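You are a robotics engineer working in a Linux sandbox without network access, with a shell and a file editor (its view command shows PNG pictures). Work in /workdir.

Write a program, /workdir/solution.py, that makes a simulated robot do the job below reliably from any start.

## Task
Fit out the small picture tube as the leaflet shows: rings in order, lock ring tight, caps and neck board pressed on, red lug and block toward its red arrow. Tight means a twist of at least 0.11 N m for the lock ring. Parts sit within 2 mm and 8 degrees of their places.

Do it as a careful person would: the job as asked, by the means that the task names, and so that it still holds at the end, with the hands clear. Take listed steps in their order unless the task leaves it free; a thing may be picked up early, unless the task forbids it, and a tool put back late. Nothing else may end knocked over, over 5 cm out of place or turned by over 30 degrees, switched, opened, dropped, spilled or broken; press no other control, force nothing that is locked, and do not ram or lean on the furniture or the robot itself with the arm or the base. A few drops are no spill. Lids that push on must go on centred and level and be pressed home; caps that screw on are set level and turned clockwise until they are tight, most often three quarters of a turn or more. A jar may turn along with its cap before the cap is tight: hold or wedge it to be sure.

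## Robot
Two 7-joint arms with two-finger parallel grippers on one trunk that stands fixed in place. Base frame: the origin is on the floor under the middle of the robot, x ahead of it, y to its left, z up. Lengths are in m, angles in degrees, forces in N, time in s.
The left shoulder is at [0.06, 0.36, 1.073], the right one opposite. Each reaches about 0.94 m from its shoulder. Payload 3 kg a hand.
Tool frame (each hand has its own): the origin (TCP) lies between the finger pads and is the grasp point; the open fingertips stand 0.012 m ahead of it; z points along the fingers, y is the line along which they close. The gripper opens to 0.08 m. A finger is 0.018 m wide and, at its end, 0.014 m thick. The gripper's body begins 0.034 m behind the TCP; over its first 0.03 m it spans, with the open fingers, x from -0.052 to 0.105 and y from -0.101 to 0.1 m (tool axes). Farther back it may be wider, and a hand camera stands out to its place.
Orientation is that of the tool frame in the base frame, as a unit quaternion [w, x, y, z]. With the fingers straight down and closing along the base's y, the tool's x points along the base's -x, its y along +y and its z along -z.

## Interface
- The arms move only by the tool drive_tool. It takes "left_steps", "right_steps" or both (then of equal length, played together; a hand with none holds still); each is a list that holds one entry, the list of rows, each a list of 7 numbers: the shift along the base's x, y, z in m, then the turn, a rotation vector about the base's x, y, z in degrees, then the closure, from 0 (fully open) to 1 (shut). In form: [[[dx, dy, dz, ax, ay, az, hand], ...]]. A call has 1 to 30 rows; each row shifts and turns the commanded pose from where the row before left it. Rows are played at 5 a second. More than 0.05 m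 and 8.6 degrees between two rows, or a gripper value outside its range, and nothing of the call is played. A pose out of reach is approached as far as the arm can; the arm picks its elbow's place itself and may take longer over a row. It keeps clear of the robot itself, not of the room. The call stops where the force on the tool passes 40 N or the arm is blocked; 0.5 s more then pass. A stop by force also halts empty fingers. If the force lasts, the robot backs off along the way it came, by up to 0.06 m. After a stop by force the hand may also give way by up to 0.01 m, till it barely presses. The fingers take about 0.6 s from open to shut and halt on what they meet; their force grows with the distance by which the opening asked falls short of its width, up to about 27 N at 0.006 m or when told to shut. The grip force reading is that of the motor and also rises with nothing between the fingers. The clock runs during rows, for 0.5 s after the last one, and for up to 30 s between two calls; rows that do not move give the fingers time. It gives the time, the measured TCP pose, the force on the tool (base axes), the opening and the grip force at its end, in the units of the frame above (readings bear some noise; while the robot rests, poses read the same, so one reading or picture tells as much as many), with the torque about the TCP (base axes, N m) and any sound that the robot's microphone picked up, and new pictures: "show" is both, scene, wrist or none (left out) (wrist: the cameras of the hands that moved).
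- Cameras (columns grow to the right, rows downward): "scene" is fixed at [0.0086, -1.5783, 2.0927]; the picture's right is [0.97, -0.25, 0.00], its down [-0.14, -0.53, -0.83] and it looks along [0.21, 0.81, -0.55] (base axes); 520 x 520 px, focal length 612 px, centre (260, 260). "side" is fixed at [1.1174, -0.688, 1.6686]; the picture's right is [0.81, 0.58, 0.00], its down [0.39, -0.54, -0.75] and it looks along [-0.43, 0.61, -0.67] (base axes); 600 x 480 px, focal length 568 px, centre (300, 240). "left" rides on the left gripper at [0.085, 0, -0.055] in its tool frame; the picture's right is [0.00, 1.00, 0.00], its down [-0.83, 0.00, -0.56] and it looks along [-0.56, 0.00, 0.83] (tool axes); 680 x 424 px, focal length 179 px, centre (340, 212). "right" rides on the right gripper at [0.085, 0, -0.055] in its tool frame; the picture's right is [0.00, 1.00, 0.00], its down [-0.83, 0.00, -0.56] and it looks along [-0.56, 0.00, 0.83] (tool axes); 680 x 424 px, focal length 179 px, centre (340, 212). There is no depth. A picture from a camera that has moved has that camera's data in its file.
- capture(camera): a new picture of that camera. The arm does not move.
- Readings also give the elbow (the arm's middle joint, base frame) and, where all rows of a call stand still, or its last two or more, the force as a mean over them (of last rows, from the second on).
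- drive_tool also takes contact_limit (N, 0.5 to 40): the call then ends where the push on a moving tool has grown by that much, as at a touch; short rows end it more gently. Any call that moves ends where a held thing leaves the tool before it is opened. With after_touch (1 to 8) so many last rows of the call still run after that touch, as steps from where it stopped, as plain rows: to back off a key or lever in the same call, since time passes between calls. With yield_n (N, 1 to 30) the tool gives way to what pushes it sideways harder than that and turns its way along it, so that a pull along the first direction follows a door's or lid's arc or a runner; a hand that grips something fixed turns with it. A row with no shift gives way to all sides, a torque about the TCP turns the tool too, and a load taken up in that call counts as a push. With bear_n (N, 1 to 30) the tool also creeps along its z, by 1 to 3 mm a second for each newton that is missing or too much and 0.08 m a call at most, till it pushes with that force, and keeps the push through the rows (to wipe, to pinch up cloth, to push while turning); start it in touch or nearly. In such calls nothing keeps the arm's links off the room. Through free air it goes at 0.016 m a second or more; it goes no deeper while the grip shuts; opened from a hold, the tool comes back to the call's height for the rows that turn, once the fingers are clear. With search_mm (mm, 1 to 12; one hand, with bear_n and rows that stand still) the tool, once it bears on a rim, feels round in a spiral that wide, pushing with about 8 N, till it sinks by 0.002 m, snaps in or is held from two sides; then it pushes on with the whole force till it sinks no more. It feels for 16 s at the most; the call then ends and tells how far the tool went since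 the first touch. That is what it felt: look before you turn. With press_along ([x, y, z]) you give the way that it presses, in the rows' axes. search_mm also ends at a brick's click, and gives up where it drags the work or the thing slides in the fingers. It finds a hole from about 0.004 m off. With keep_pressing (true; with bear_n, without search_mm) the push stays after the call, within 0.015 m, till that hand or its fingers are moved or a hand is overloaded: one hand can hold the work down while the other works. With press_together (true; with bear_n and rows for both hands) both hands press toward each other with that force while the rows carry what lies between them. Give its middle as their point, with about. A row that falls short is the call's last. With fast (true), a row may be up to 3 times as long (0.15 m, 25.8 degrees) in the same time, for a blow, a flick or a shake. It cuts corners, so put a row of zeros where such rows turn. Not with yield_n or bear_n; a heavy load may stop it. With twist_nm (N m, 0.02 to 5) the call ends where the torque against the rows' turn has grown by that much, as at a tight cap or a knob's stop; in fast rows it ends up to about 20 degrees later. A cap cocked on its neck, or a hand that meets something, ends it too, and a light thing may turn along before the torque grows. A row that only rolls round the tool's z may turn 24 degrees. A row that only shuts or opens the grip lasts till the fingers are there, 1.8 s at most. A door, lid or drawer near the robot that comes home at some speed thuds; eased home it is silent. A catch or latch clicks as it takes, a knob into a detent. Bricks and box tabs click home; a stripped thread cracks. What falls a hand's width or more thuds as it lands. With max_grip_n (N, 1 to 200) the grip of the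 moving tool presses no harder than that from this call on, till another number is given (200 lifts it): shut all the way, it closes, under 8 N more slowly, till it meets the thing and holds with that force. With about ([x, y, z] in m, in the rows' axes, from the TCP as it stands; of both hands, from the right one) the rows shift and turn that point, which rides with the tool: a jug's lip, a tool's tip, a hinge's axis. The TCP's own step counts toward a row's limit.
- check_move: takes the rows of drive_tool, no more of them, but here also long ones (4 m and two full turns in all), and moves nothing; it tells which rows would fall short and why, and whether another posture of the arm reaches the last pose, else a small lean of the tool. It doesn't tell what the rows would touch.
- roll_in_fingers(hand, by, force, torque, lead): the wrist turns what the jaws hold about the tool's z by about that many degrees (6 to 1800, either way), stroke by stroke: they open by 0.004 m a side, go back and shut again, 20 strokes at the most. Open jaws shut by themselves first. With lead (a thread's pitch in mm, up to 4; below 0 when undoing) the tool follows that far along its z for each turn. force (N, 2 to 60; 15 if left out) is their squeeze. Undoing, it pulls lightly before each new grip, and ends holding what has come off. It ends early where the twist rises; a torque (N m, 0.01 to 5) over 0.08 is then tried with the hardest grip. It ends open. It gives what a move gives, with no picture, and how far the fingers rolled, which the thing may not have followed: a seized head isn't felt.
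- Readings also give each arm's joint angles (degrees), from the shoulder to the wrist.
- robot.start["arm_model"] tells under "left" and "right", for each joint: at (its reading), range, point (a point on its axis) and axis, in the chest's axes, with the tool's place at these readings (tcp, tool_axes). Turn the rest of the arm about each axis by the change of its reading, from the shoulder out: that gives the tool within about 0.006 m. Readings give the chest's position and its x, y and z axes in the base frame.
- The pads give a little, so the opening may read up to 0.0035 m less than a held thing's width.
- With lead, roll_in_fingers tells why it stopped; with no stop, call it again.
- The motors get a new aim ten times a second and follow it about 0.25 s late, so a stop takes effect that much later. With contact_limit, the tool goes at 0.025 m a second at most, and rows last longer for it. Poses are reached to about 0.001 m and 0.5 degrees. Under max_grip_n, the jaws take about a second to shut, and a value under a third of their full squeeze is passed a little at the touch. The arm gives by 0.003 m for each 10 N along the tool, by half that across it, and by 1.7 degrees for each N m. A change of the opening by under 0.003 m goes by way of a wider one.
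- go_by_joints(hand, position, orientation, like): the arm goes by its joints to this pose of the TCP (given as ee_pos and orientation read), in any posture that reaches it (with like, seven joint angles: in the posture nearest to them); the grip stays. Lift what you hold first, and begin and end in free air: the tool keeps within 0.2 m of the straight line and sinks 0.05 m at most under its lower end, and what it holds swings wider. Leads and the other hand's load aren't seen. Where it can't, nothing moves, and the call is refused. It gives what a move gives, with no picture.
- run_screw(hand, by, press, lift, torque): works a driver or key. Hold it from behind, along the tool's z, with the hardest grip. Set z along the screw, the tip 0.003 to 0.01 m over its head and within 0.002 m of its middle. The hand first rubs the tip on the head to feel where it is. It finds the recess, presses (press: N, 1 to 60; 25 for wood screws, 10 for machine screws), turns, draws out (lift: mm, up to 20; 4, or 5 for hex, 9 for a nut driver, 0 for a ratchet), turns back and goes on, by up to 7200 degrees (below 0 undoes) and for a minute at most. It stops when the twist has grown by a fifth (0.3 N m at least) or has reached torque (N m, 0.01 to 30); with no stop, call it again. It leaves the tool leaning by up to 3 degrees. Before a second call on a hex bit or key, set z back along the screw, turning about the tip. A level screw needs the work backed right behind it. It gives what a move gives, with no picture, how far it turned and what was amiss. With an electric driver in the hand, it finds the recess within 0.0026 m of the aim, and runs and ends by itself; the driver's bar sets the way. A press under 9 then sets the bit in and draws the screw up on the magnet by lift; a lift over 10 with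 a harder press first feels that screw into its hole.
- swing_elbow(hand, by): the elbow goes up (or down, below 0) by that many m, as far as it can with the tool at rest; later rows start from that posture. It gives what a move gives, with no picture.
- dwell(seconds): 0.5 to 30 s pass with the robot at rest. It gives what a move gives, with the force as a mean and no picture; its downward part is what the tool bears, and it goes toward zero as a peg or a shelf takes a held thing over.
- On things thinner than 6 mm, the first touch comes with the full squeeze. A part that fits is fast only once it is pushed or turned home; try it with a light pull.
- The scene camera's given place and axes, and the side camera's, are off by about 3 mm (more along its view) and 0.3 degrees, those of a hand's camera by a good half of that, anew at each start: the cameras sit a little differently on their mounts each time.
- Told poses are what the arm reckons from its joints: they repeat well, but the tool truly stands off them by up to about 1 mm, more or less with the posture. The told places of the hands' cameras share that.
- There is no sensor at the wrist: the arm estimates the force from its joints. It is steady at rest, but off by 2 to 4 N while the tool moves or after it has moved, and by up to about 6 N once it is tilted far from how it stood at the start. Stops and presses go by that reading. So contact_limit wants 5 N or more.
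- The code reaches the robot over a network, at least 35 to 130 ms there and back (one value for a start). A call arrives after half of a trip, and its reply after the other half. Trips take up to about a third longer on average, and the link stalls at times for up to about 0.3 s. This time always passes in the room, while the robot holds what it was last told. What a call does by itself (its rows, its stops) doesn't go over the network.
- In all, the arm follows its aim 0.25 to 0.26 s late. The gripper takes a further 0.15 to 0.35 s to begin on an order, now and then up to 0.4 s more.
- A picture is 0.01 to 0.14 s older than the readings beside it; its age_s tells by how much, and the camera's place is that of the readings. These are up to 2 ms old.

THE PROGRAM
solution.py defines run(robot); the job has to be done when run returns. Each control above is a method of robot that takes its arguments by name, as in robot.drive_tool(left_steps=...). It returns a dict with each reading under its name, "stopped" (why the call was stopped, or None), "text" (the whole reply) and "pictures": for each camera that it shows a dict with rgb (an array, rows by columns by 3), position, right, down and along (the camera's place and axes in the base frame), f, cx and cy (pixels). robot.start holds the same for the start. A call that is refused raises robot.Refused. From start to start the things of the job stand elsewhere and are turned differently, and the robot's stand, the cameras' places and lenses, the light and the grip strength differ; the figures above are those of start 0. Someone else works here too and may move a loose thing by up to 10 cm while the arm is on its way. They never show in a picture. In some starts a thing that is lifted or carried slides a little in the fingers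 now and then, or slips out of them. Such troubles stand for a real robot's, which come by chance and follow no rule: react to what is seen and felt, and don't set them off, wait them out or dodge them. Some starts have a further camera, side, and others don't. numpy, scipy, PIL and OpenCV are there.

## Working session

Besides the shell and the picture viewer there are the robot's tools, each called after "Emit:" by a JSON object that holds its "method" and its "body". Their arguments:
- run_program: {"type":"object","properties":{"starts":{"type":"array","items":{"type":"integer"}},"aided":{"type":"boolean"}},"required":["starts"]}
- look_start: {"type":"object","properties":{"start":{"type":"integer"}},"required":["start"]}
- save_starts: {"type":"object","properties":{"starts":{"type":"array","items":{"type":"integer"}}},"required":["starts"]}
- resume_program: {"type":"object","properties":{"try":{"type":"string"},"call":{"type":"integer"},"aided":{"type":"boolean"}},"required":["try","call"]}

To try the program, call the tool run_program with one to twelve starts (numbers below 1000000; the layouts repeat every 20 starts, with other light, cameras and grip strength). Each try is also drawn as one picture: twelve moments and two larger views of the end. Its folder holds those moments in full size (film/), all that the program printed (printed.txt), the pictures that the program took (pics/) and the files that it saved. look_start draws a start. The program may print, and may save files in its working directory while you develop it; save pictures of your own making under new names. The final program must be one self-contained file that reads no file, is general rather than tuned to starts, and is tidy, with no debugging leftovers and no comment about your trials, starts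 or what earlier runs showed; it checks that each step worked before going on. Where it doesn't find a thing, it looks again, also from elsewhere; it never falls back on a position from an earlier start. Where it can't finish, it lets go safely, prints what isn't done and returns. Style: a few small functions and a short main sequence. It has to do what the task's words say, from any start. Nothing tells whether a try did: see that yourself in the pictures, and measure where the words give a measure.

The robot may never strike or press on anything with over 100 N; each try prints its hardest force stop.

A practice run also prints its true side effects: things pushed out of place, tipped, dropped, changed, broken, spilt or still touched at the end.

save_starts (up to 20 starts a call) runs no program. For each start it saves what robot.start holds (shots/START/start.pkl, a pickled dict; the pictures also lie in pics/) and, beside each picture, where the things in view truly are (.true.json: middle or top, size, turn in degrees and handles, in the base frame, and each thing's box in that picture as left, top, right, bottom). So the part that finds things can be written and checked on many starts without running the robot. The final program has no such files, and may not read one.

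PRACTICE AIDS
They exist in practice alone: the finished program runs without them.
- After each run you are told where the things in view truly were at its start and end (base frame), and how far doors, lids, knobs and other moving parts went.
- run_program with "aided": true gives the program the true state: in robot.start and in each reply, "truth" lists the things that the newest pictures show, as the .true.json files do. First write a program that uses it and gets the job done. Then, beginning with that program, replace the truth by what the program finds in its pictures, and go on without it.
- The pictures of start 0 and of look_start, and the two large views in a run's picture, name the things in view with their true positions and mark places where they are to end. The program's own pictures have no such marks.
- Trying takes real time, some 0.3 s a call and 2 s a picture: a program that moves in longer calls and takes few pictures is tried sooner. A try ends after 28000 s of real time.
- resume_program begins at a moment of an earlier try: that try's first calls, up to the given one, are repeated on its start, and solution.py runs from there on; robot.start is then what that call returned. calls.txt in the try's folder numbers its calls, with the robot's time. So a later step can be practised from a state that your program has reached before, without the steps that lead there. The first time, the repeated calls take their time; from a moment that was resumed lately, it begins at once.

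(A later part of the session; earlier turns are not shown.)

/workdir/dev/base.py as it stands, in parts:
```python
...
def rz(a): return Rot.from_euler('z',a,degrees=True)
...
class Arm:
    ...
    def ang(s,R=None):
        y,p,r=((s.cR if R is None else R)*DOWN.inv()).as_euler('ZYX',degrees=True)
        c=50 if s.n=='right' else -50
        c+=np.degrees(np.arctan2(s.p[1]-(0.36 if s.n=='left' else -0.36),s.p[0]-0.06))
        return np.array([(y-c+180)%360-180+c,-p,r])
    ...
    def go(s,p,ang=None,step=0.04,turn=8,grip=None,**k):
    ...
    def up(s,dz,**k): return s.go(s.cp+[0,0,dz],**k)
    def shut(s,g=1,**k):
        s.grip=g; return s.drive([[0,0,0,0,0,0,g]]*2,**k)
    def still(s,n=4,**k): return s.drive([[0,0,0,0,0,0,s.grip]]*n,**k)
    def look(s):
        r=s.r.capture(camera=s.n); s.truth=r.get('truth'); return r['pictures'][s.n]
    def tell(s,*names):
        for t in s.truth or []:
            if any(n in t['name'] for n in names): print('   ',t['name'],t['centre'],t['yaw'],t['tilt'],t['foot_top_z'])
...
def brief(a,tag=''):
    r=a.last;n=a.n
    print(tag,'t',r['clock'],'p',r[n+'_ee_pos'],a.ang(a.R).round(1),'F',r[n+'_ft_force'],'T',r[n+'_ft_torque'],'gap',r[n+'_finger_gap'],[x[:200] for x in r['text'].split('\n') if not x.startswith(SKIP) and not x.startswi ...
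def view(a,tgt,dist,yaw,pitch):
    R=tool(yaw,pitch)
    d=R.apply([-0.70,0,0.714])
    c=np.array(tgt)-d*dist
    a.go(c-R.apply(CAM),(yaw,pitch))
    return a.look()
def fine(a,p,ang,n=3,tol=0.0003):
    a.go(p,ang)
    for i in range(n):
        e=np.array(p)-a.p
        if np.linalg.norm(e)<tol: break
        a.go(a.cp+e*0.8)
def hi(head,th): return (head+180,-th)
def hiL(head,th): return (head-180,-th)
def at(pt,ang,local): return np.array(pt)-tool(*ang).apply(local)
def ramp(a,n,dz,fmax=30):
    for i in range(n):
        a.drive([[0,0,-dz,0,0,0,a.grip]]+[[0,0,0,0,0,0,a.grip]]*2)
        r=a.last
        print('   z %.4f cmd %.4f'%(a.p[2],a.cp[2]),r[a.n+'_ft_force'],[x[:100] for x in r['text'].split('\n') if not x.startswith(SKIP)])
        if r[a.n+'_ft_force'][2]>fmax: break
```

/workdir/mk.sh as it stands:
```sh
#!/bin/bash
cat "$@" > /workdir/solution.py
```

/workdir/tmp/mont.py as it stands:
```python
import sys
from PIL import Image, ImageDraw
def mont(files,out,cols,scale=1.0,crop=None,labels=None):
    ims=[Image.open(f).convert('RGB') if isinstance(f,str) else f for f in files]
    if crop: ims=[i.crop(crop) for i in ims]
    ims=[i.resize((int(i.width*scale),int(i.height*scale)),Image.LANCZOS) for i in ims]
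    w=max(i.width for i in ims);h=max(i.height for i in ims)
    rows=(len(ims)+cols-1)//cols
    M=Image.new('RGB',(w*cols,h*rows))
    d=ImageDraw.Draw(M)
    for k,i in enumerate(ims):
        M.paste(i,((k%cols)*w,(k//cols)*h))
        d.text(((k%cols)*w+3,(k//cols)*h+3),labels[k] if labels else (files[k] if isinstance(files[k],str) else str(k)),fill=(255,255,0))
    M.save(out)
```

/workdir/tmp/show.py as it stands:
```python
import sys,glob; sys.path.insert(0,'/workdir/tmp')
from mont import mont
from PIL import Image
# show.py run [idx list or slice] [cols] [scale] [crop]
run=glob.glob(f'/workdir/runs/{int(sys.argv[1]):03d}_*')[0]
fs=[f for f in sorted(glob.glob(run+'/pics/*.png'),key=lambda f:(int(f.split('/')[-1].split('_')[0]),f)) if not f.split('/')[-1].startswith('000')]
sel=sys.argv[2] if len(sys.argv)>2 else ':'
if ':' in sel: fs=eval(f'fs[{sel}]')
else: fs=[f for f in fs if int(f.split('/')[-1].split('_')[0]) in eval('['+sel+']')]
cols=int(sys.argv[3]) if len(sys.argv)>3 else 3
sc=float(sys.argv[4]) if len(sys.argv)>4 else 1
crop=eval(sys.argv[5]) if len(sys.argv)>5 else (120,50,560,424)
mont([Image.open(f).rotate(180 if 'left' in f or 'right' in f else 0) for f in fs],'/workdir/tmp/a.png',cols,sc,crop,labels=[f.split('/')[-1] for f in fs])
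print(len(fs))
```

Emit:
{"method": "resume_program", "body": {"try": "006_start2", "call": 45, "aided": true}}

```text
start 2: the program ran to its end; ended at 155 s after 96 calls; force stops 0; side effects: none; picture: runs/007_start2/film.png
truly, at the start (base frame, m): small picture tube middle [0.538, 0.134, 1.031], turned -85.0 degrees; degaussing coil middle [0.512, 0.463, 0.92], turned -88.0 degrees; small yoke middle [0.509, 0.505, 0.955], turned -88.0 degrees; magnet ring middle [0.53, -0.153, 0.919], turned -9.0 degrees; magnet ring middle [0.598, -0.085, 0.919], turned 0.0 degrees; spacer ring middle [0.462, -0.221, 0.919], turned -90.0 degrees; magnet ring middle [0.462, -0.085, 0.919], turned -9.0 degrees; magnet ring middle [0.53, -0.221, 0.919], turned 0.0 degrees; spacer ring middle [0.598, -0.153, 0.919], turned -90.0 degrees; magnet ring middle [0.53, -0.085, 0.919], turned -9.0 degrees; magnet ring middle [0.462, -0.153, 0.919], turned 0.0 degrees; push-on cap middle [0.403, -0.245, 0.908], turned -169.0 degrees; push-on cap middle [0.549, -0.372, 0.908], turned 142.0 degrees; push-on cap middle [0.415, -0.349, 0.908], turned -163.0 degrees; push-on cap middle [0.385, -0.113, 0.908], turned 41.0 degrees; lock ring middle [0.598, -0.221, 0.923], turned -90.0 degrees
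truly, at the end (base frame, m): small picture tube middle [0.538, 0.134, 1.031], turned -85.0 degrees; degaussing coil middle [0.538, 0.134, 0.972], turned -85.0 degrees; small yoke middle [0.496, 0.48, 0.955], turned -114.0 degrees; magnet ring middle [0.53, -0.153, 0.919], turned -9.0 degrees; magnet ring middle [0.598, -0.085, 0.919], turned 0.0 degrees; spacer ring middle [0.462, -0.221, 0.919], turned -90.0 degrees; magnet ring middle [0.462, -0.085, 0.919], turned -9.0 degrees; magnet ring middle [0.53, -0.221, 0.919], turned 0.0 degrees; spacer ring middle [0.598, -0.153, 0.919], turned -90.0 degrees; magnet ring middle [0.53, -0.085, 0.919], turned -9.0 degrees; magnet ring middle [0.462, -0.153, 0.919], turned 0.0 degrees; push-on cap middle [0.454, 0.006, 0.978], turned -168.0 degrees; push-on cap middle [0.549, -0.372, 0.908], turned 142.0 degrees; push-on cap middle [0.415, -0.349, 0.908], turned -163.0 degrees; push-on cap middle [0.385, -0.113, 0.908], turned 41.0 degrees; lock ring middle [0.598, -0.221, 0.923], turned -90.0 degrees
 0.917]
    push-on cap [0.385, -0.113, 0.908] 41.0 0 [0.9, 0.917]
yoke t 107.2 p [0.5145, 0.5046, 0.988] [-199.8  -45.1   -0. ] F [2.4, 0.9, 0.7] T [-0.02, 0.08, 0.1] gap 0.027 []
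  STOP stopped in row 7 (left hand): the held thing left the tool; the commanded pose is now the measured one
  STOP stopped in row 2 (left hand): the force on the tool changed by as much as was asked; the commanded pose now li
down t 119.4 p [0.5381, 0.1346, 1.1775] [-196.8  -45.     0.4] F [2.4, 0.8, -1.4] T [0.03, -0.11, -0.01] gap 0.0 []
   z 1.1774 cmd 1.1765 [2.9, 0.1, 1.2] []
   z 1.1774 cmd 1.1755 [3.3, 0.8, 2.9] []
   z 1.1774 cmd 1.1745 [3.4, 0.5, 4.8] []
   z 1.1774 cmd 1.1735 [3.5, 0.9, 6.9] []
   z 1.1774 cmd 1.1725 [3.5, 0.7, 8.7] []
   z 1.1774 cmd 1.1715 [4.0, 0.9, 10.8] []
   z 1.1774 cmd 1.1705 [4.0, 1.2, 12.5] []
   z 1.1774 cmd 1.1695 [4.2, 1.5, 14.3] []
   z 1.1774 cmd 1.1685 [4.5, 1.4, 16.1] []
    small yoke [0.496, 0.48, 0.955] -114.0 0 [0.908, 1.003]
unload t 130.8 p [0.5381, 0.1345, 1.1774] [-196.9  -45.2    0.3] F [3.3, 0.6, 8.4] T [-0.02, -0.35, 0.25] gap 0.0 []
turn t 132.9 p [0.5379, 0.1344, 1.1774] [-194.   -45.6    0.2] F [5.2, 0.4, 9.3] T [-0.07, -0.09, -0.08] gap 0.0 []
turn t 135.1 p [0.5379, 0.1342, 1.1774] [-190.9  -45.5    0.2] F [2.8, 0.4, 8.8] T [-0.04, -0.18, 0.02] gap 0.0 []
turn t 137.2 p [0.5381, 0.1341, 1.1774] [-188.   -45.2    0.3] F [2.6, -0.4, 8.6] T [0.0, -0.15, 0.13] gap 0.0 []
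turn t 139.3 p [0.538, 0.1341, 1.1771] [-184.9  -45.5    0.4] F [2.5, 0.4, 8.9] T [-0.14, -0.27, 0.05] gap 0.0 []
turn t 141.5 p [0.5381, 0.1339, 1.1771] [-182.1  -45.3    0.1] F [2.4, 0.9, 8.9] T [-0.17, -0.26, 0.05] gap 0.0 []
    small picture tube [0.538, 0.134, 1.031] -85.0 0 [0.9, 1.162]
    small yoke [0.496, 0.48, 0.955] -114.0 0 [0.908, 1.003]
pull t 144.6 p [0.5377, 0.1346, 1.1771] [-196.4  -45.     0.3] F [0.7, 3.4, 6.7] T [-0.2, -0.04, -0.08] gap 0.0 []
pull t 146.8 p [0.5381, 0.1342, 1.1771] [-196.6  -45.     0.2] F [1.2, 1.8, 3.2] T [-0.04, -0.18, -0.06] gap 0.0 []
pull t 148.9 p [0.5382, 0.1344, 1.1784] [-196.6  -45.     0.2] F [2.2, 1.0, -1.3] T [-0.15, -0.14, -0.16] gap 0.0 []
pull t 151.1 p [0.5383, 0.1341, 1.1801] [-196.6  -45.     0.2] F [2.3, 0.6, -1.1] T [-0.05, -0.11, 0.13] gap 0.0 []
    small picture tube [0.538, 0.134, 1.031] -85.0 0 [0.9, 1.162]
    small yoke [0.496, 0.48, 0.955] -114.0 0 [0.908, 1.003]
    small picture tube [0.538, 0.134, 1.031] -85.0 0 [0.9, 1.162]
    small yoke [0.496, 0.48, 0.955] -114.0 0 [0.908, 1.003]
```

```bash
cd /workdir; head -48 runs/007*/printed.txt | cut -c1-200; cat runs/007*/calls.txt | tr '\n' ';' | cut -c1-2600; python3 tmp/show.py 7 :9 3 0.9
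```

```text
cap t 61.5 p [0.4031, -0.2451, 0.9169] [ 0.  -0.   0.1] F [0.4, 1.4, 0.5] T [-0.1, 0.07, -0.06] gap 0.0147 []
    push-on cap [0.453, 0.007, 0.996] -169.0 0 [0.987, 1.004]
    push-on cap [0.549, -0.372, 0.908] 142.0 0 [0.9, 0.917]
    push-on cap [0.415, -0.349, 0.908] -163.0 0 [0.9, 0.917]
    push-on cap [0.385, -0.113, 0.908] 41.0 0 [0.9, 0.917]
   z 1.0027 cmd 1.0027 [0.1, 0.0, 0.3] []
   z 1.0015 cmd 1.0017 [-0.5, -0.1, 0.1] []
   z 1.0007 cmd 1.0007 [-0.9, -0.2, 0.7] []
   z 0.9998 cmd 0.9997 [-0.9, 0.2, 0.7] []
   z 0.9986 cmd 0.9987 [-0.3, -0.2, 0.5] []
   z 0.9975 cmd 0.9977 [0.0, 0.1, -0.1] []
   z 0.9966 cmd 0.9967 [0.0, 0.0, -0.3] []
   z 0.9955 cmd 0.9957 [-0.3, -0.3, -0.3] []
   z 0.9950 cmd 0.9947 [-0.2, -1.2, 0.6] []
   z 0.9948 cmd 0.9937 [0.8, -2.7, 2.3] []
   z 0.9940 cmd 0.9927 [1.0, -3.2, 3.6] []
   z 0.9935 cmd 0.9917 [1.6, -3.5, 1.3] []
   z 0.9908 cmd 0.9907 [1.8, -1.2, 1.1] []
   z 0.9901 cmd 0.9897 [2.4, -1.0, 1.3] []
   z 0.9886 cmd 0.9887 [1.5, -1.3, 1.5] []
   z 0.9880 cmd 0.9877 [2.9, -1.2, 1.4] []
   z 0.9865 cmd 0.9867 [1.0, -3.5, 2.0] []
   z 0.9856 cmd 0.9857 [1.7, -2.9, 2.1] []
   z 0.9856 cmd 0.9847 [0.3, -5.0, 3.8] []
   z 0.9855 cmd 0.9837 [1.3, -3.8, 5.6] []
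   z 0.9854 cmd 0.9827 [1.0, -4.2, 7.9] []
   z 0.9854 cmd 0.9817 [0.6, -4.8, 10.0] []
    push-on cap [0.454, 0.007, 0.978] -168.0 0 [0.969, 0.986]
    push-on cap [0.549, -0.372, 0.908] 142.0 0 [0.9, 0.917]
    push-on cap [0.415, -0.349, 0.908] -163.0 0 [0.9, 0.917]
    push-on cap [0.385, -0.113, 0.908] 41.0 0 [0.9, 0.917]
    push-on cap [0.454, 0.006, 0.978] -168.0 0 [0.969, 0.986]
    push-on cap [0.549, -0.372, 0.908] 142.0 0 [0.9, 0.917]
    push-on cap [0.415, -0.349, 0.908] -163.0 0 [0.9, 0.917]
    push-on cap [0.385, -0.113, 0.908] 41.0 0 [0.9, 0.917]
yoke t 107.2 p [0.5145, 0.5046, 0.988] [-199.8  -45.1   -0. ] F [2.4, 0.9, 0.7] T [-0.02, 0.08, 0.1] gap 0.027 []
  STOP stopped in row 7 (left hand): the held thing left the tool; the commanded pose is now the measured one
  STOP stopped in row 2 (left hand): the force on the tool changed by as much as was asked; the commanded pose now li
down t 119.4 p [0.5381, 0.1346, 1.1775] [-196.8  -45.     0.4] F [2.4, 0.8, -1.4] T [0.03, -0.11, -0.01] gap 0.0 []
   z 1.1774 cmd 1.1765 [2.9, 0.1, 1.2] []
   z 1.1774 cmd 1.1755 [3.3, 0.8, 2.9] []
   z 1.1774 cmd 1.1745 [3.4, 0.5, 4.8] []
   z 1.1774 cmd 1.1735 [3.5, 0.9, 6.9] []
   z 1.1774 cmd 1.1725 [3.5, 0.7, 8.7] []
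   z 1.1774 cmd 1.1715 [4.0, 0.9, 10.8] []
   z 1.1774 cmd 1.1705 [4.0, 1.2, 12.5] []
   z 1.1774 cmd 1.1695 [4.2, 1.5, 14.3] []
   z 1.1774 cmd 1.1685 [4.5, 1.4, 16.1] []
1 1.0 s drive_tool;2 4.1 s drive_tool;3 4.9 s drive_tool;4 5.7 s drive_tool;5 6.4 s drive_tool;6 7.2 s drive_tool;7 8.0 s drive_tool;8 8.7 s drive_tool;9 10.1 s drive_tool;10 11.5 s drive_tool;11 12.8 s drive_tool;12 14.4 s drive_tool;13 16.5 s drive_tool;14 17.4 s drive_tool;15 18.8 s drive_tool;16 19.5 s drive_tool;17 20.9 s drive_tool;18 21.7 s drive_tool;19 23.0 s drive_tool;20 24.6 s drive_tool;21 24.7 s capture;22 29.2 s drive_tool;23 29.3 s capture;24 30.7 s drive_tool;25 30.8 s capture;26 32.1 s drive_tool;27 33.5 s drive_tool;28 33.6 s capture;29 35.5 s drive_tool;30 36.9 s drive_tool;31 37.0 s capture;32 39.4 s drive_tool;33 39.4 s capture;34 41.0 s drive_tool;35 41.1 s capture;36 43.5 s drive_tool;37 43.5 s capture;38 47.3 s drive_tool;39 47.4 s capture;40 47.5 s capture;41 48.8 s drive_tool;42 48.9 s capture;43 50.1 s drive_tool;44 50.2 s capture;45 50.2 s capture;46 53.2 s drive_tool;47 54.3 s drive_tool;48 56.5 s drive_tool;49 57.7 s drive_tool;50 58.4 s drive_tool;51 59.2 s drive_tool;52 60.0 s drive_tool;53 61.5 s drive_tool;54 62.7 s drive_tool;55 62.8 s capture;56 64.8 s drive_tool;57 65.5 s drive_tool;58 66.3 s drive_tool;59 67.0 s drive_tool;60 67.1 s capture;61 68.3 s drive_tool;62 69.5 s drive_tool;63 70.6 s drive_tool;64 71.8 s drive_tool;65 73.0 s drive_tool;66 74.1 s drive_tool;67 75.3 s drive_tool;68 76.5 s drive_tool;69 77.6 s drive_tool;70 78.8 s drive_tool;71 80.0 s drive_tool;72 81.1 s drive_tool;73 82.3 s drive_tool;74 83.5 s drive_tool;75 84.6 s drive_tool;76 85.8 s drive_tool;77 87.0 s drive_tool;78 88.1 s drive_tool;79 89.3 s drive_tool;80 90.5 s drive_tool;81 91.7 s drive_tool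;82 92.8 s drive_tool;83 92.9 s capture;84 93.7 s drive_tool;85 95.0 s drive_tool;86 95.8 s drive_tool;87 95.9 s capture;88 97.4 s drive_tool;89 102.0 s drive_tool;90 102.0 s capture;91 103.5 s drive_tool;92 104.3 s drive_tool;93 105.1 s drive_tool;94 105.9 s drive_tool;95 107.2 s drive_tool;96 107.3 s capture;97 109.5 s drive_tool;98 112.0 s drive_tool;99 112.8 s drive_tool;100 113.5 s drive_tool;101 114.3 s drive_tool;102 114.4 s capture;103 118.2 s drive_tool;104 118.3 s capture;105 119.4 s drive_tool;106 120.6 s drive_tool;107 121.8 s drive_tool;108 122.9 s drive_tool;109 124.1 s drive_tool;110 125.3 s drive_tool;111 126.4 s drive_tool;112 127.6 s drive_tool;113 128.8 s drive_tool;114 129.9 s drive_tool;115 130.0 s capture;116 130.8 s drive_tool;117 131.6 s drive_tool;118 132.9 s drive_tool;119 133.7 s drive_tool;120 135.1 s drive_tool;121 135.8 s drive_tool;122 137.2 s drive_tool;123 138.0 s drive_tool;124 139.3 s drive_tool;125 140.1 s drive_
9
```

View /workdir/tmp/a.png

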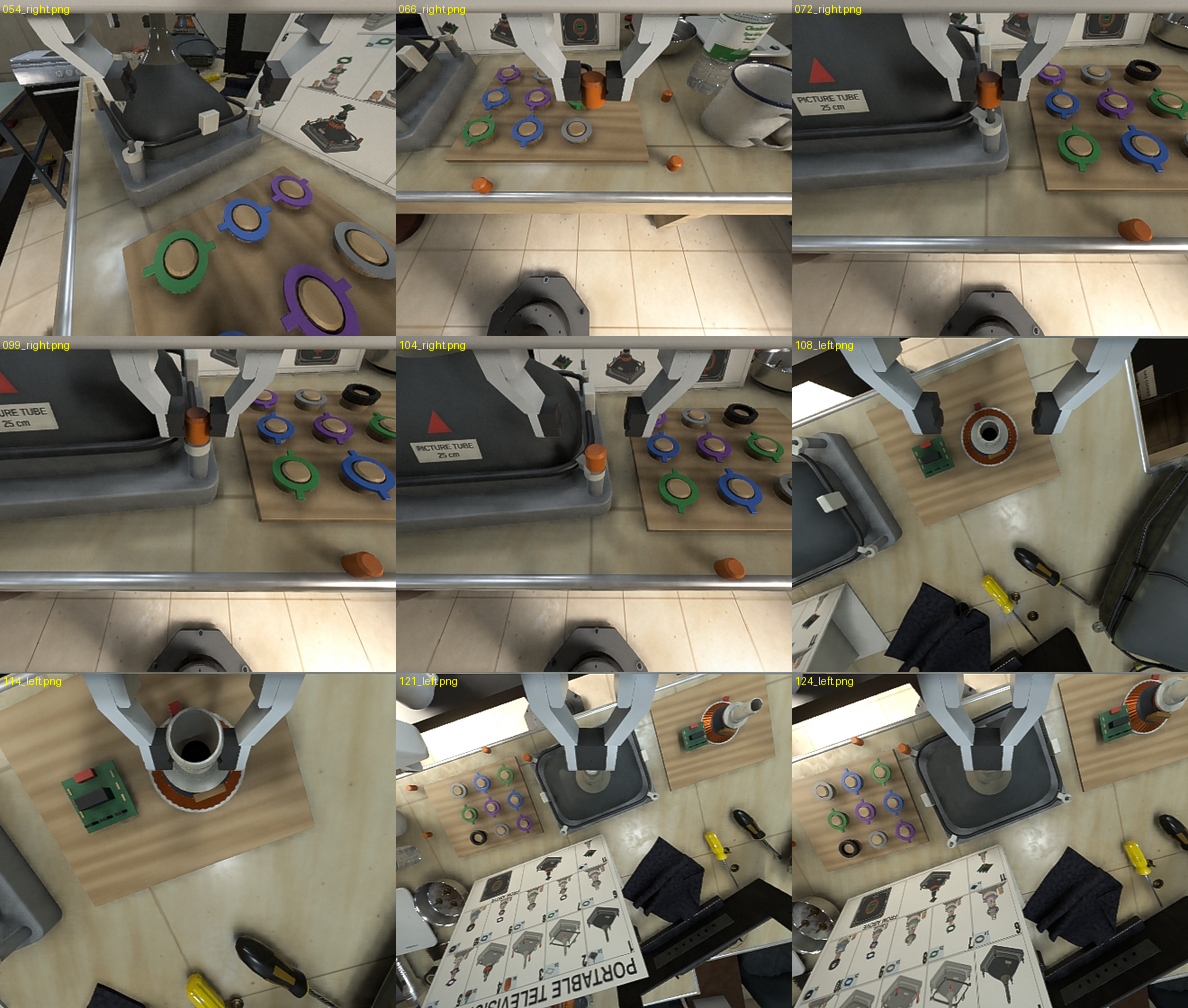

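```bash
cd /workdir; sed -i 's/        if s.last\[.stopped.\]: print(.  STOP.,s.last\[.stopped.\]\[:110\])/        ex=[x[:160] for x in s.last["text"].split("\\n") if not x.startswith(SKIP)]\n        if ex: print("  >>",ex)/' dev/base.py; sed -i 's/,\[x\[:200\] for x in r\[.text.\].split(.\\n.) if not x.startswith(SKIP) and not x.startswith(.stopped.)\])/)/; s/,\[x\[:100\] for x in r\[.text.\].split(.\\n.) if not x.startswith(SKIP)\])/)/' dev/base.py; grep -n 'SKIP' dev/base.py
cat > dev/e5.py <<'E'
def run(robot):
    a=Arm(robot,'right'); l=Arm(robot,'left')
    T=np.array([0.538,0.134,0])
    for i in range(9):
        l.up(0.03); l.still(); brief(l)
        if i in (0,3,8): l.look(); l.tell('yoke')
    g=hiL(-17,45)
    fine(l,T+[0,0,1.258],g); l.look()
    l.up(-0.08,step=0.01,contact_limit=8);l.look()
    l.up(-0.072,step=0.01,contact_limit=8); brief(l,'down')
    ramp(l,10,0.001,15); l.look(); l.tell('yoke')
    l.up(0.004); brief(l,'unload')
    for i in range(3):
        l.go(l.cp,l.ang()+[5,0,0]); l.still(); brief(l,'turn')
    l.look(); l.tell('yoke','tube')
    l.go(l.cp,l.ang()-[15,0,0])
    for i in range(4):
        l.up(0.002); l.still(); brief(l,'pull')
    l.look(); l.tell('yoke','tube')
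    l.up(-0.008); l.shut(0.2); l.up(0.12); l.look(); l.tell('yoke','tube')
    l.go([0.45,0.45,1.25])
    post=T+rz(-85).apply([0.119,-0.095,0])
    a.go(post+[0,0,1.05],(0,0),grip=0.5)
    fine(a,post+[0,0,0.9855],(0,0)); a.shut()
    for i in range(4):
        a.up(0.0015); a.still(); brief(a,'pull')
    a.look(); a.tell('cap')
    a.up(-0.006)
    ramp(a,10,0.002,30); a.look(); a.tell('cap')
    a.go(post+[0,0,0.9855])
    for i in range(6):
        a.up(0.0015); a.still(); brief(a,'pull')
    a.look(); a.tell('cap')
    a.up(-0.009); a.shut(0.5); a.up(0.1);a.look(); a.tell('cap')
E
./mk.sh dev/base.py dev/e5.py
```

```text
29:        ex=[x[:160] for x in s.last["text"].split("\n") if not x.startswith(SKIP)]
52:SKIP=('clock','left_','right_','chest','left joints','right joints')
```

Emit:
{"method": "resume_program", "body": {"try": "007_start2", "call": 96, "aided": true}}

```text
start 2: the program ran to its end; ended at 219 s after 106 calls; force stops 0; side effects: none; picture: runs/008_start2/film.png
truly, at the start (base frame, m): small picture tube middle [0.538, 0.134, 1.031], turned -85.0 degrees; degaussing coil middle [0.512, 0.463, 0.92], turned -88.0 degrees; small yoke middle [0.509, 0.505, 0.955], turned -88.0 degrees; magnet ring middle [0.53, -0.153, 0.919], turned -9.0 degrees; magnet ring middle [0.598, -0.085, 0.919], turned 0.0 degrees; spacer ring middle [0.462, -0.221, 0.919], turned -90.0 degrees; magnet ring middle [0.462, -0.085, 0.919], turned -9.0 degrees; magnet ring middle [0.53, -0.221, 0.919], turned 0.0 degrees; spacer ring middle [0.598, -0.153, 0.919], turned -90.0 degrees; magnet ring middle [0.53, -0.085, 0.919], turned -9.0 degrees; magnet ring middle [0.462, -0.153, 0.919], turned 0.0 degrees; push-on cap middle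 [0.403, -0.245, 0.908], turned -169.0 degrees; push-on cap middle [0.549, -0.372, 0.908], turned 142.0 degrees; push-on cap middle [0.415, -0.349, 0.908], turned -163.0 degrees; push-on cap middle [0.385, -0.113, 0.908], turned 41.0 degrees; lock ring middle [0.598, -0.221, 0.923], turned -90.0 degrees
truly, at the end (base frame, m): small picture tube middle [0.537, 0.134, 1.031], turned -85.0 degrees; degaussing coil middle [0.537, 0.134, 0.972], turned -85.0 degrees; small yoke middle [0.532, 0.134, 1.069], turned -86.0 degrees; magnet ring middle [0.53, -0.153, 0.919], turned -9.0 degrees; magnet ring middle [0.598, -0.085, 0.919], turned 0.0 degrees; spacer ring middle [0.462, -0.221, 0.919], turned -90.0 degrees; magnet ring middle [0.462, -0.085, 0.919], turned -9.0 degrees; magnet ring middle [0.53, -0.221, 0.919], turned 0.0 degrees; spacer ring middle [0.598, -0.153, 0.919], turned -90.0 degrees; magnet ring middle [0.53, -0.085, 0.919], turned -9.0 degrees; magnet ring middle [0.462, -0.153, 0.919], turned 0.0 degrees; push-on cap middle [0.454, 0.007, 0.978], turned -165.0 degrees; push-on cap middle [0.549, -0.372, 0.908], turned 142.0 degrees; push-on cap middle [0.415, -0.349, 0.908], turned -163.0 degrees; push-on cap middle [0.385, -0.113, 0.908], turned 41.0 degrees; lock ring middle [0.598, -0.221, 0.923], turned -90.0 degrees
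.4539, 0.0068, 0.9865] [-0.1  0.1  0. ] F [0.6, -0.3, 0.5] T [-0.04, 0.04, -0.11] gap 0.015
pull t 184.6 p [0.4539, 0.0069, 0.9877] [-0.1  0.1  0. ] F [0.7, -0.1, 0.4] T [0.06, 0.06, -0.06] gap 0.015
pull t 186.7 p [0.4537, 0.0068, 0.9892] [-0.1  0.1  0. ] F [0.3, 0.3, -0.2] T [-0.05, -0.05, -0.05] gap 0.015
pull t 188.9 p [0.454, 0.0066, 0.9907] [-0.1  0.1  0. ] F [1.0, 0.5, -0.5] T [0.02, 0.14, -0.02] gap 0.015
    push-on cap [0.454, 0.007, 0.984] -165.0 1 [0.976, 0.993]
    push-on cap [0.549, -0.372, 0.908] 142.0 0 [0.9, 0.917]
    push-on cap [0.415, -0.349, 0.908] -163.0 0 [0.9, 0.917]
    push-on cap [0.385, -0.113, 0.908] 41.0 0 [0.9, 0.917]
   z 0.9842 cmd 0.9828 [0.4, -0.8, 2.5]
   z 0.9840 cmd 0.9808 [-0.5, -2.0, 5.9]
  >> ['heard: snap']
   z 0.9830 cmd 0.9788 [-1.4, -5.3, 8.3]
   z 0.9830 cmd 0.9768 [-1.4, -5.6, 11.7]
   z 0.9830 cmd 0.9748 [-2.5, -6.2, 16.1]
   z 0.9829 cmd 0.9728 [-3.8, -7.6, 20.5]
   z 0.9829 cmd 0.9708 [-4.8, -8.4, 25.3]
   z 0.9812 cmd 0.9688 [-4.3, -8.3, 25.7]
   z 0.9811 cmd 0.9668 [-5.5, -9.5, 29.9]
   z 0.9810 cmd 0.9648 [-6.6, -11.0, 34.8]
    push-on cap [0.454, 0.007, 0.977] -164.0 0 [0.968, 0.985]
    push-on cap [0.549, -0.372, 0.908] 142.0 0 [0.9, 0.917]
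    push-on cap [0.415, -0.349, 0.908] -163.0 0 [0.9, 0.917]
    push-on cap [0.385, -0.113, 0.908] 41.0 0 [0.9, 0.917]
  >> ['heard: pop']
pull t 204.4 p [0.4538, 0.0068, 0.987] [-0.1  0.1  0. ] F [0.9, -0.2, -0.8] T [-0.02, 0.1, -0.02] gap 0.0147
pull t 206.5 p [0.4538, 0.0065, 0.9881] [-0.1  0.1  0. ] F [0.9, -0.3, -0.7] T [0.0, 0.12, -0.09] gap 0.0147
pull t 208.7 p [0.4538, 0.0066, 0.99] [-0.1  0.1  0. ] F [1.0, -0.9, -0.7] T [0.02, -0.01, -0.07] gap 0.0147
pull t 210.8 p [0.4538, 0.0067, 0.9915] [-0.1  0.1  0. ] F [0.2, -0.7, -1.0] T [0.05, -0.12, -0.08] gap 0.0147
pull t 212.9 p [0.4538, 0.0067, 0.9927] [-0.1  0.1  0. ] F [0.4, -0.8, -0.7] T [0.06, -0.22, 0.01] gap 0.0147
pull t 215.1 p [0.4538, 0.0066, 0.9943] [-0.1  0.1  0. ] F [0.5, -1.2, 0.1] T [0.22, -0.17, -0.05] gap 0.0147
    push-on cap [0.453, 0.007, 0.99] -164.0 0 [0.981, 0.998]
    push-on cap [0.549, -0.372, 0.908] 142.0 0 [0.9, 0.917]
    push-on cap [0.415, -0.349, 0.908] -163.0 0 [0.9, 0.917]
    push-on cap [0.385, -0.113, 0.908] 41.0 0 [0.9, 0.917]
    push-on cap [0.454, 0.007, 0.978] -165.0 0 [0.969, 0.986]
    push-on cap [0.549, -0.372, 0.908] 142.0 0 [0.9, 0.917]
    push-on cap [0.415, -0.349, 0.908] -163.0 0 [0.9, 0.917]
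    push-on cap [0.385, -0.113, 0.908] 41.0 0 [0.9, 0.917]
```

```bash
cd /workdir; head -52 runs/008*/printed.txt | cut -c1-170; grep -n drive runs/008*/calls.txt | sed -n '108,125p' | tr '\n' ';'
```

```text
 t 110.2 p [0.5142, 0.5038, 1.0173] [-199.8  -45.1   -0. ] F [1.9, 0.5, -3.8] T [-0.07, -0.1, 0.16] gap 0.027
    small yoke [0.509, 0.503, 0.985] -88.0 0 [0.937, 1.032]
 t 112.4 p [0.5139, 0.5042, 1.0478] [-199.8  -45.1   -0. ] F [2.5, 1.5, -3.1] T [-0.13, -0.17, -0.1] gap 0.027
 t 114.5 p [0.5141, 0.5045, 1.0779] [-199.8  -45.1   -0. ] F [0.9, 0.0, -3.5] T [-0.02, -0.2, 0.1] gap 0.027
 t 116.7 p [0.5148, 0.5043, 1.107] [-199.8  -45.1   -0. ] F [2.3, -0.3, -3.1] T [0.27, -0.13, 0.06] gap 0.027
    small yoke [0.509, 0.504, 1.075] -88.0 0 [1.027, 1.122]
 t 118.9 p [0.5143, 0.5042, 1.1376] [-199.8  -45.1   -0. ] F [1.4, 0.8, -2.9] T [-0.05, -0.19, 0.03] gap 0.027
 t 121.0 p [0.5144, 0.5044, 1.1673] [-199.8  -45.1   -0. ] F [1.6, -1.4, -3.6] T [0.02, -0.19, 0.13] gap 0.027
 t 123.2 p [0.5147, 0.5046, 1.1976] [-199.8  -45.1   -0. ] F [2.8, 1.0, -3.9] T [-0.12, -0.23, 0.14] gap 0.027
 t 125.3 p [0.5147, 0.5042, 1.2279] [-199.8  -45.1   -0. ] F [1.9, 1.1, -4.2] T [-0.13, -0.21, -0.07] gap 0.027
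 t 127.4 p [0.5144, 0.5037, 1.2577] [-199.8  -45.1   -0. ] F [1.7, -0.3, -4.1] T [0.16, -0.24, 0.1] gap 0.027
    small yoke [0.509, 0.503, 1.225] -88.0 0 [1.177, 1.273]
down t 140.7 p [0.5378, 0.1342, 1.1062] [-197.   -45.1    0.2] F [2.2, 0.7, -2.5] T [-0.06, -0.13, -0.04] gap 0.027
   z 1.1057 cmd 1.1055 [1.5, 0.1, -2.3]
   z 1.1050 cmd 1.1045 [1.3, 1.0, -2.5]
   z 1.1034 cmd 1.1035 [3.2, -0.6, -1.7]
   z 1.1029 cmd 1.1025 [1.6, -0.4, -2.2]
   z 1.1020 cmd 1.1015 [2.1, 0.3, -1.9]
   z 1.1018 cmd 1.1005 [4.3, -1.8, 1.3]
   z 1.1018 cmd 1.0995 [3.0, -0.1, 4.3]
   z 1.1018 cmd 1.0985 [4.1, 1.5, 6.8]
   z 1.1018 cmd 1.0975 [3.0, 0.3, 8.9]
   z 1.1018 cmd 1.0965 [3.2, 0.6, 11.5]
    small yoke [0.533, 0.133, 1.069] -86.0 0 [1.022, 1.117]
unload t 153.2 p [0.5382, 0.1339, 1.1018] [-197.   -45.2    0.1] F [3.1, -0.9, 2.9] T [0.14, -0.1, 0.09] gap 0.027
turn t 155.4 p [0.538, 0.134, 1.1018] [-191.8  -45.5    0.2] F [4.7, 0.0, 2.0] T [0.0, -0.32, 0.08] gap 0.027
turn t 157.5 p [0.5379, 0.1339, 1.1017] [-187.   -45.5    0.2] F [3.4, -1.0, 1.5] T [-0.1, -0.44, 0.13] gap 0.027
turn t 159.6 p [0.5379, 0.1338, 1.1018] [-182.3  -45.5   -0.1] F [4.6, 0.7, 3.0] T [0.02, -0.21, 0.04] gap 0.027
    small picture tube [0.538, 0.134, 1.031] -85.0 0 [0.9, 1.162]
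    small yoke [0.533, 0.132, 1.069] -71.0 0 [1.022, 1.117]
pull t 162.8 p [0.5382, 0.1337, 1.1024] [-197.2  -45.    -0.3] F [1.3, 0.3, -3.5] T [-0.12, -0.41, 0.09] gap 0.027
pull t 164.9 p [0.5381, 0.134, 1.1046] [-197.2  -45.    -0.3] F [1.1, -1.1, -3.2] T [0.11, -0.29, 0.07] gap 0.027
pull t 167.1 p [0.5382, 0.1339, 1.1065] [-197.2  -45.    -0.3] F [0.6, -0.4, -3.5] T [0.07, -0.25, 0.2] gap 0.027
pull t 169.2 p [0.5381, 0.1339, 1.1089] [-197.2  -45.    -0.3] F [0.5, -0.4, -4.3] T [0.04, -0.37, 0.11] gap 0.027
    small picture tube [0.538, 0.134, 1.031] -85.0 0 [0.9, 1.162]
    small yoke [0.532, 0.133, 1.076] -86.0 0 [1.029, 1.124]
    small picture tube [0.537, 0.134, 1.031] -85.0 0 [0.9, 1.162]
    small yoke [0.533, 0.133, 1.069] -86.0 0 [1.022, 1.117]
pull t 182.5 p [0.4539, 0.0068, 0.9865] [-0.1  0.1  0. ] F [0.6, -0.3, 0.5] T [-0.04, 0.04, -0.11] gap 0.015
pull t 184.6 p [0.4539, 0.0069, 0.9877] [-0.1  0.1  0. ] F [0.7, -0.1, 0.4] T [0.06, 0.06, -0.06] gap 0.015
pull t 186.7 p [0.4537, 0.0068, 0.9892] [-0.1  0.1  0. ] F [0.3, 0.3, -0.2] T [-0.05, -0.05, -0.05] gap 0.015
pull t 188.9 p [0.454, 0.0066, 0.9907] [-0.1  0.1  0. ] F [1.0, 0.5, -0.5] T [0.02, 0.14, -0.02] gap 0.015
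    push-on cap [0.454, 0.007, 0.984] -165.0 1 [0.976, 0.993]
    push-on cap [0.549, -0.372, 0.908] 142.0 0 [0.9, 0.917]
    push-on cap [0.415, -0.349, 0.908] -163.0 0 [0.9, 0.917]
    push-on cap [0.385, -0.113, 0.908] 41.0 0 [0.9, 0.917]
   z 0.9842 cmd 0.9828 [0.4, -0.8, 2.5]
   z 0.9840 cmd 0.9808 [-0.5, -2.0, 5.9]
  >> ['heard: snap']
   z 0.9830 cmd 0.9788 [-1.4, -5.3, 8.3]
   z 0.9830 cmd 0.9768 [-1.4, -5.6, 11.7]
   z 0.9830 cmd 0.9748 [-2.5, -6.2, 16.1]
132:132 148.9 s drive_tool;133:133 150.1 s drive_tool;134:134 151.2 s drive_tool;135:135 152.4 s drive_tool;137:137 153.2 s drive_tool;138:138 154.0 s drive_tool;139:139 155.4 s drive_tool;140:140 156.1 s drive_tool;141:141 157.5 s drive_tool;142:142 158.3 s drive_tool;143:143 159.6 s drive_tool;145:145 160.7 s drive_tool;146:146 161.4 s drive_tool;147:147 162.8 s drive_tool;148:148 163.6 s drive_tool;149:149 164.9 s drive_tool;150:150 165.7 s drive_tool;151:151 167.1 s drive_tool;
```

```bash
cd /workdir; tail -1 runs/008*/calls.txt; cat > dev/e6.py <<'E'
def run(robot):
    a=Arm(robot,'right'); l=Arm(robot,'left')
    T=np.array([0.5375,0.134,0])
    a.go([0.42,-0.1,1.15],(0,0)); a.go([0.42,-0.1,1.15],hi(30,40))
    view(l,[0.538,0.134,1.11],0.24,-60,50)
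    order=[(0.53,-0.153),(0.598,-0.085),(0.462,-0.221),(0.462,-0.085),(0.53,-0.221),(0.598,-0.153),(0.53,-0.085),(0.462,-0.153)]
    loc=[-0.002,0,0.008]
    for i,xy in enumerate(order):
        g=hi(30,40)
        P=at([*xy,0.9195],g,loc)
        a.go(P+[0,0,0.1],g,grip=0.33); a.go(P+[0,0,0.01],g)
        fine(a,P,g,1); a.shut(); brief(a,'ring'); a.up(0.02,step=0.01)
        if i in (0,2): a.look()
        a.up(0.25)
        g=hi(50,40)
        fine(a,at(T+[0,0,1.175],g,loc),g)
        if i in (0,2): a.look()
        a.up(-0.05,step=0.01,contact_limit=7); fine(a,at(T+[0,0,1.122],g,loc),g)
        if i in (0,2): a.look()
        a.up(-0.016,step=0.003,contact_limit=7); brief(a,'down')
        a.shut(0.33)
        a.up(0.09)
        if i in (0,2,7): a.look(); l.look()
        a.go([xy[0],xy[1],1.2],hi(30,40))
    l.tell('ring','yoke')
    g=hi(30,45); loc=[-0.004,0,0.008]
    P=at([0.598,-0.221,0.926],g,loc)
    a.go(P+[0,0,0.1],g,grip=0.33); a.go(P+[0,0,0.01],g)
    fine(a,P,g,1); a.shut(); brief(a,'lock'); a.up(0.02,step=0.01); a.look(); a.up(0.25)
    g=hi(50,45)
    fine(a,at(T+[0,0,1.18],g,loc),g); a.look()
    a.up(-0.05,step=0.01,contact_limit=7); fine(a,at(T+[0,0,1.129],g,loc),g)
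    ramp(a,16,0.0015,8); a.look(); l.look(); l.tell('lock','yoke')
E
./mk.sh dev/base.py dev/e6.py
```

```text
202 218.5 s capture
```

Emit:
{"method": "resume_program", "body": {"try": "008_start2", "call": 202, "aided": true}}

```text
start 2: the program ran to its end; ended at 480 s after 203 calls; force stops 0; side effects: pt lock is still touched; picture: runs/009_start2/film.png
truly, at the start (base frame, m): small picture tube middle [0.538, 0.134, 1.031], turned -85.0 degrees; degaussing coil middle [0.512, 0.463, 0.92], turned -88.0 degrees; small yoke middle [0.509, 0.505, 0.955], turned -88.0 degrees; magnet ring middle [0.53, -0.153, 0.919], turned -9.0 degrees; magnet ring middle [0.598, -0.085, 0.919], turned 0.0 degrees; spacer ring middle [0.462, -0.221, 0.919], turned -90.0 degrees; magnet ring middle [0.462, -0.085, 0.919], turned -9.0 degrees; magnet ring middle [0.53, -0.221, 0.919], turned 0.0 degrees; spacer ring middle [0.598, -0.153, 0.919], turned -90.0 degrees; magnet ring middle [0.53, -0.085, 0.919], turned -9.0 degrees; magnet ring middle [0.462, -0.153, 0.919], turned 0.0 degrees; push-on cap middle [0.403, -0.245, 0.908], turned -169.0 degrees; push-on cap middle [0.549, -0.372, 0.908], turned 142.0 degrees; push-on cap middle [0.415, -0.349, 0.908], turned -163.0 degrees; push-on cap middle [0.385, -0.113, 0.908], turned 41.0 degrees; lock ring middle [0.598, -0.221, 0.923], turned -90.0 degrees
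truly, at the end (base frame, m): small picture tube middle [0.538, 0.134, 1.031], turned -85.0 degrees; degaussing coil middle [0.538, 0.134, 0.972], turned -85.0 degrees; small yoke middle [0.533, 0.134, 1.069], turned -87.0 degrees; magnet ring middle [0.537, 0.135, 1.081], turned 10.0 degrees; magnet ring middle [0.537, 0.134, 1.084], turned 28.0 degrees; spacer ring middle [0.537, 0.134, 1.087], turned -64.0 degrees; magnet ring middle [0.538, 0.135, 1.09], turned 10.0 degrees; magnet ring middle [0.538, 0.134, 1.093], turned 29.0 degrees; spacer ring middle [0.537, 0.135, 1.096], turned -62.0 degrees; magnet ring middle [0.538, 0.135, 1.099], turned 11.0 degrees; magnet ring middle [0.537, 0.134, 1.102], turned 28.0 degrees; push-on cap middle [0.454, 0.007, 0.978], turned -165.0 degrees; push-on cap middle [0.549, -0.372, 0.908], turned 142.0 degrees; push-on cap middle [0.415, -0.349, 0.908], turned -163.0 degrees; push-on cap middle [0.385, -0.113, 0.908], turned 41.0 degrees; lock ring middle [0.538, 0.135, 1.115], turned -70.0 degrees
ht hand): the force on the tool changed by as much as was asked; the commanded pose now lies on the row's line, as far along as the tool go"]
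down t 387.6 p [0.5353, 0.1306, 1.1248] [229.9 -39.7   0. ] F [-4.2, -2.0, 3.1] T [-0.24, -0.09, -0.19] gap 0.0378
ring t 399.8 p [0.5267, -0.0866, 0.9264] [210.  -40.2   0.1] F [-2.0, 2.4, 1.0] T [-0.26, -0.24, -0.2] gap 0.0405
  >> ["stopped in row 6 (right hand): the force on the tool changed by as much as was asked; the commanded pose now lies on the row's line, as far along as the tool go"]
down t 417.9 p [0.535, 0.1306, 1.1131] [230.  -40.5  -0.1] F [-1.4, 0.6, 1.0] T [-0.32, -0.36, -0.19] gap 0.0405
ring t 428.4 p [0.4592, -0.1543, 0.9267] [209.9 -39.8   0.1] F [-1.0, 0.7, 1.4] T [-0.02, -0.2, -0.1] gap 0.0378
  >> ["stopped in row 5 (right hand): the force on the tool changed by as much as was asked; the commanded pose now lies on the row's line, as far along as the tool go"]
  >> ["stopped in row 5 (right hand): the force on the tool changed by as much as was asked; the commanded pose now lies on the row's line, as far along as the tool go"]
down t 441.4 p [0.5355, 0.1303, 1.1242] [229.8 -39.9  -0. ] F [-5.1, -1.6, 1.5] T [-0.14, -0.26, -0.16] gap 0.0381
    small yoke [0.533, 0.134, 1.069] -87.0 0 [1.022, 1.117]
    magnet ring [0.537, 0.135, 1.081] 10.0 0 [1.08, 1.083]
    magnet ring [0.537, 0.134, 1.084] 28.0 0 [1.083, 1.086]
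    spacer ring [0.537, 0.134, 1.087] -64.0 0 [1.086, 1.089]
    magnet ring [0.538, 0.135, 1.09] 10.0 0 [1.088, 1.092]
    magnet ring [0.538, 0.134, 1.093] 30.0 0 [1.091, 1.095]
    spacer ring [0.537, 0.134, 1.096] -61.0 0 [1.094, 1.098]
    magnet ring [0.538, 0.135, 1.099] 11.0 0 [1.097, 1.101]
    magnet ring [0.538, 0.135, 1.112] 26.0 23 [1.097, 1.126]
    lock ring [0.599, -0.219, 0.923] -90.0 0 [0.918, 0.929]
lock t 453.0 p [0.5959, -0.2221, 0.9342] [210.4 -45.    0.2] F [-2.9, 1.3, 1.9] T [-0.16, -0.25, -0.12] gap 0.0417
   z 1.1360 cmd 1.1361 [-2.0, 1.6, 2.5]
   z 1.1344 cmd 1.1346 [-2.8, 1.6, 1.9]
   z 1.1326 cmd 1.1331 [-2.4, 1.9, 1.9]
   z 1.1315 cmd 1.1316 [-2.4, 1.8, 1.9]
   z 1.1299 cmd 1.1301 [-2.5, 1.5, 1.6]
   z 1.1282 cmd 1.1286 [-1.9, 1.0, 1.3]
   z 1.1272 cmd 1.1271 [-2.5, 0.1, 1.1]
   z 1.1255 cmd 1.1256 [-2.1, -0.7, 2.3]
   z 1.1255 cmd 1.1241 [-1.3, -1.0, 3.3]
   z 1.1254 cmd 1.1226 [-2.4, -0.3, 7.0]
   z 1.1254 cmd 1.1211 [-1.1, -0.7, 8.5]
    small yoke [0.533, 0.134, 1.069] -87.0 0 [1.022, 1.117]
    lock ring [0.538, 0.135, 1.115] -70.0 0 [1.11, 1.121]
```

```bash
cd /workdir; head -40 runs/009*/printed.txt | cut -c1-170; tail -1 runs/009*/calls.txt;  python3 tmp/show.py 9 : 5 1.3 "(220,50,460,300)"
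```

```text
ring t 238.1 p [0.527, -0.1548, 0.9275] [210.5 -40.3   0.2] F [-1.6, 1.0, 0.9] T [-0.17, -0.19, -0.11] gap 0.0405
down t 254.2 p [0.5353, 0.1313, 1.1138] [230.2 -40.1   0.1] F [-1.5, 0.4, 1.0] T [-0.25, -0.3, -0.14] gap 0.0405
ring t 265.9 p [0.5958, -0.087, 0.9274] [210.3 -40.3  -0. ] F [-1.7, 0.8, 0.9] T [-0.12, -0.25, -0.12] gap 0.0378
down t 280.4 p [0.5352, 0.1305, 1.1143] [230.1 -40.3   0.3] F [-0.5, -2.8, 2.0] T [-0.33, -0.21, -0.08] gap 0.0378
ring t 291.1 p [0.4596, -0.2229, 0.927] [210.4 -40.2   0. ] F [-0.7, 1.7, 0.9] T [-0.36, -0.09, -0.09] gap 0.0381
  >> ["stopped in row 5 (right hand): the force on the tool changed by as much as was asked; the commanded pose now lies on the row's line, as far along as the tool go"]
down t 308.3 p [0.5356, 0.1303, 1.1195] [230.2 -40.1  -0.1] F [-4.1, -1.4, 1.1] T [-0.4, -0.22, -0.2] gap 0.0381
ring t 319.8 p [0.4588, -0.0867, 0.9271] [209.9 -40.2  -0.1] F [-1.5, 0.9, 1.2] T [-0.27, -0.06, -0.16] gap 0.0405
down t 332.9 p [0.5356, 0.1311, 1.1127] [229.7 -40.2  -0. ] F [-0.4, -1.6, 2.5] T [-0.36, -0.23, -0.1] gap 0.0405
ring t 343.6 p [0.526, -0.2227, 0.9267] [210.1 -40.2   0.3] F [-1.3, -0.7, 0.8] T [-0.25, -0.02, -0.21] gap 0.0378
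  >> ["stopped in row 4 (right hand): the force on the tool changed by as much as was asked; the commanded pose now lies on the row's line, as far along as the tool go"]
down t 360.2 p [0.5348, 0.1315, 1.126] [230.2 -40.1   0.1] F [-2.2, 1.3, 1.6] T [-0.33, -0.27, -0.29] gap 0.0378
ring t 372.4 p [0.5948, -0.1553, 0.9262] [210.1 -40.3   0.1] F [-1.6, 1.7, 0.5] T [-0.34, -0.18, -0.19] gap 0.0378
  >> ["stopped in row 4 (right hand): the force on the tool changed by as much as was asked; the commanded pose now lies on the row's line, as far along as the tool go"]
down t 387.6 p [0.5353, 0.1306, 1.1248] [229.9 -39.7   0. ] F [-4.2, -2.0, 3.1] T [-0.24, -0.09, -0.19] gap 0.0378
ring t 399.8 p [0.5267, -0.0866, 0.9264] [210.  -40.2   0.1] F [-2.0, 2.4, 1.0] T [-0.26, -0.24, -0.2] gap 0.0405
  >> ["stopped in row 6 (right hand): the force on the tool changed by as much as was asked; the commanded pose now lies on the row's line, as far along as the tool go"]
down t 417.9 p [0.535, 0.1306, 1.1131] [230.  -40.5  -0.1] F [-1.4, 0.6, 1.0] T [-0.32, -0.36, -0.19] gap 0.0405
ring t 428.4 p [0.4592, -0.1543, 0.9267] [209.9 -39.8   0.1] F [-1.0, 0.7, 1.4] T [-0.02, -0.2, -0.1] gap 0.0378
  >> ["stopped in row 5 (right hand): the force on the tool changed by as much as was asked; the commanded pose now lies on the row's line, as far along as the tool go"]
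  >> ["stopped in row 5 (right hand): the force on the tool changed by as much as was asked; the commanded pose now lies on the row's line, as far along as the tool go"]
down t 441.4 p [0.5355, 0.1303, 1.1242] [229.8 -39.9  -0. ] F [-5.1, -1.6, 1.5] T [-0.14, -0.26, -0.16] gap 0.0381
    small yoke [0.533, 0.134, 1.069] -87.0 0 [1.022, 1.117]
    magnet ring [0.537, 0.135, 1.081] 10.0 0 [1.08, 1.083]
    magnet ring [0.537, 0.134, 1.084] 28.0 0 [1.083, 1.086]
    spacer ring [0.537, 0.134, 1.087] -64.0 0 [1.086, 1.089]
    magnet ring [0.538, 0.135, 1.09] 10.0 0 [1.088, 1.092]
    magnet ring [0.538, 0.134, 1.093] 30.0 0 [1.091, 1.095]
    spacer ring [0.537, 0.134, 1.096] -61.0 0 [1.094, 1.098]
    magnet ring [0.538, 0.135, 1.099] 11.0 0 [1.097, 1.101]
    magnet ring [0.538, 0.135, 1.112] 26.0 23 [1.097, 1.126]
    lock ring [0.599, -0.219, 0.923] -90.0 0 [0.918, 0.929]
lock t 453.0 p [0.5959, -0.2221, 0.9342] [210.4 -45.    0.2] F [-2.9, 1.3, 1.9] T [-0.16, -0.25, -0.12] gap 0.0417
   z 1.1360 cmd 1.1361 [-2.0, 1.6, 2.5]
   z 1.1344 cmd 1.1346 [-2.8, 1.6, 1.9]
   z 1.1326 cmd 1.1331 [-2.4, 1.9, 1.9]
   z 1.1315 cmd 1.1316 [-2.4, 1.8, 1.9]
   z 1.1299 cmd 1.1301 [-2.5, 1.5, 1.6]
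   z 1.1282 cmd 1.1286 [-1.9, 1.0, 1.3]
   z 1.1272 cmd 1.1271 [-2.5, 0.1, 1.1]
405 480.3 s capture
18
```

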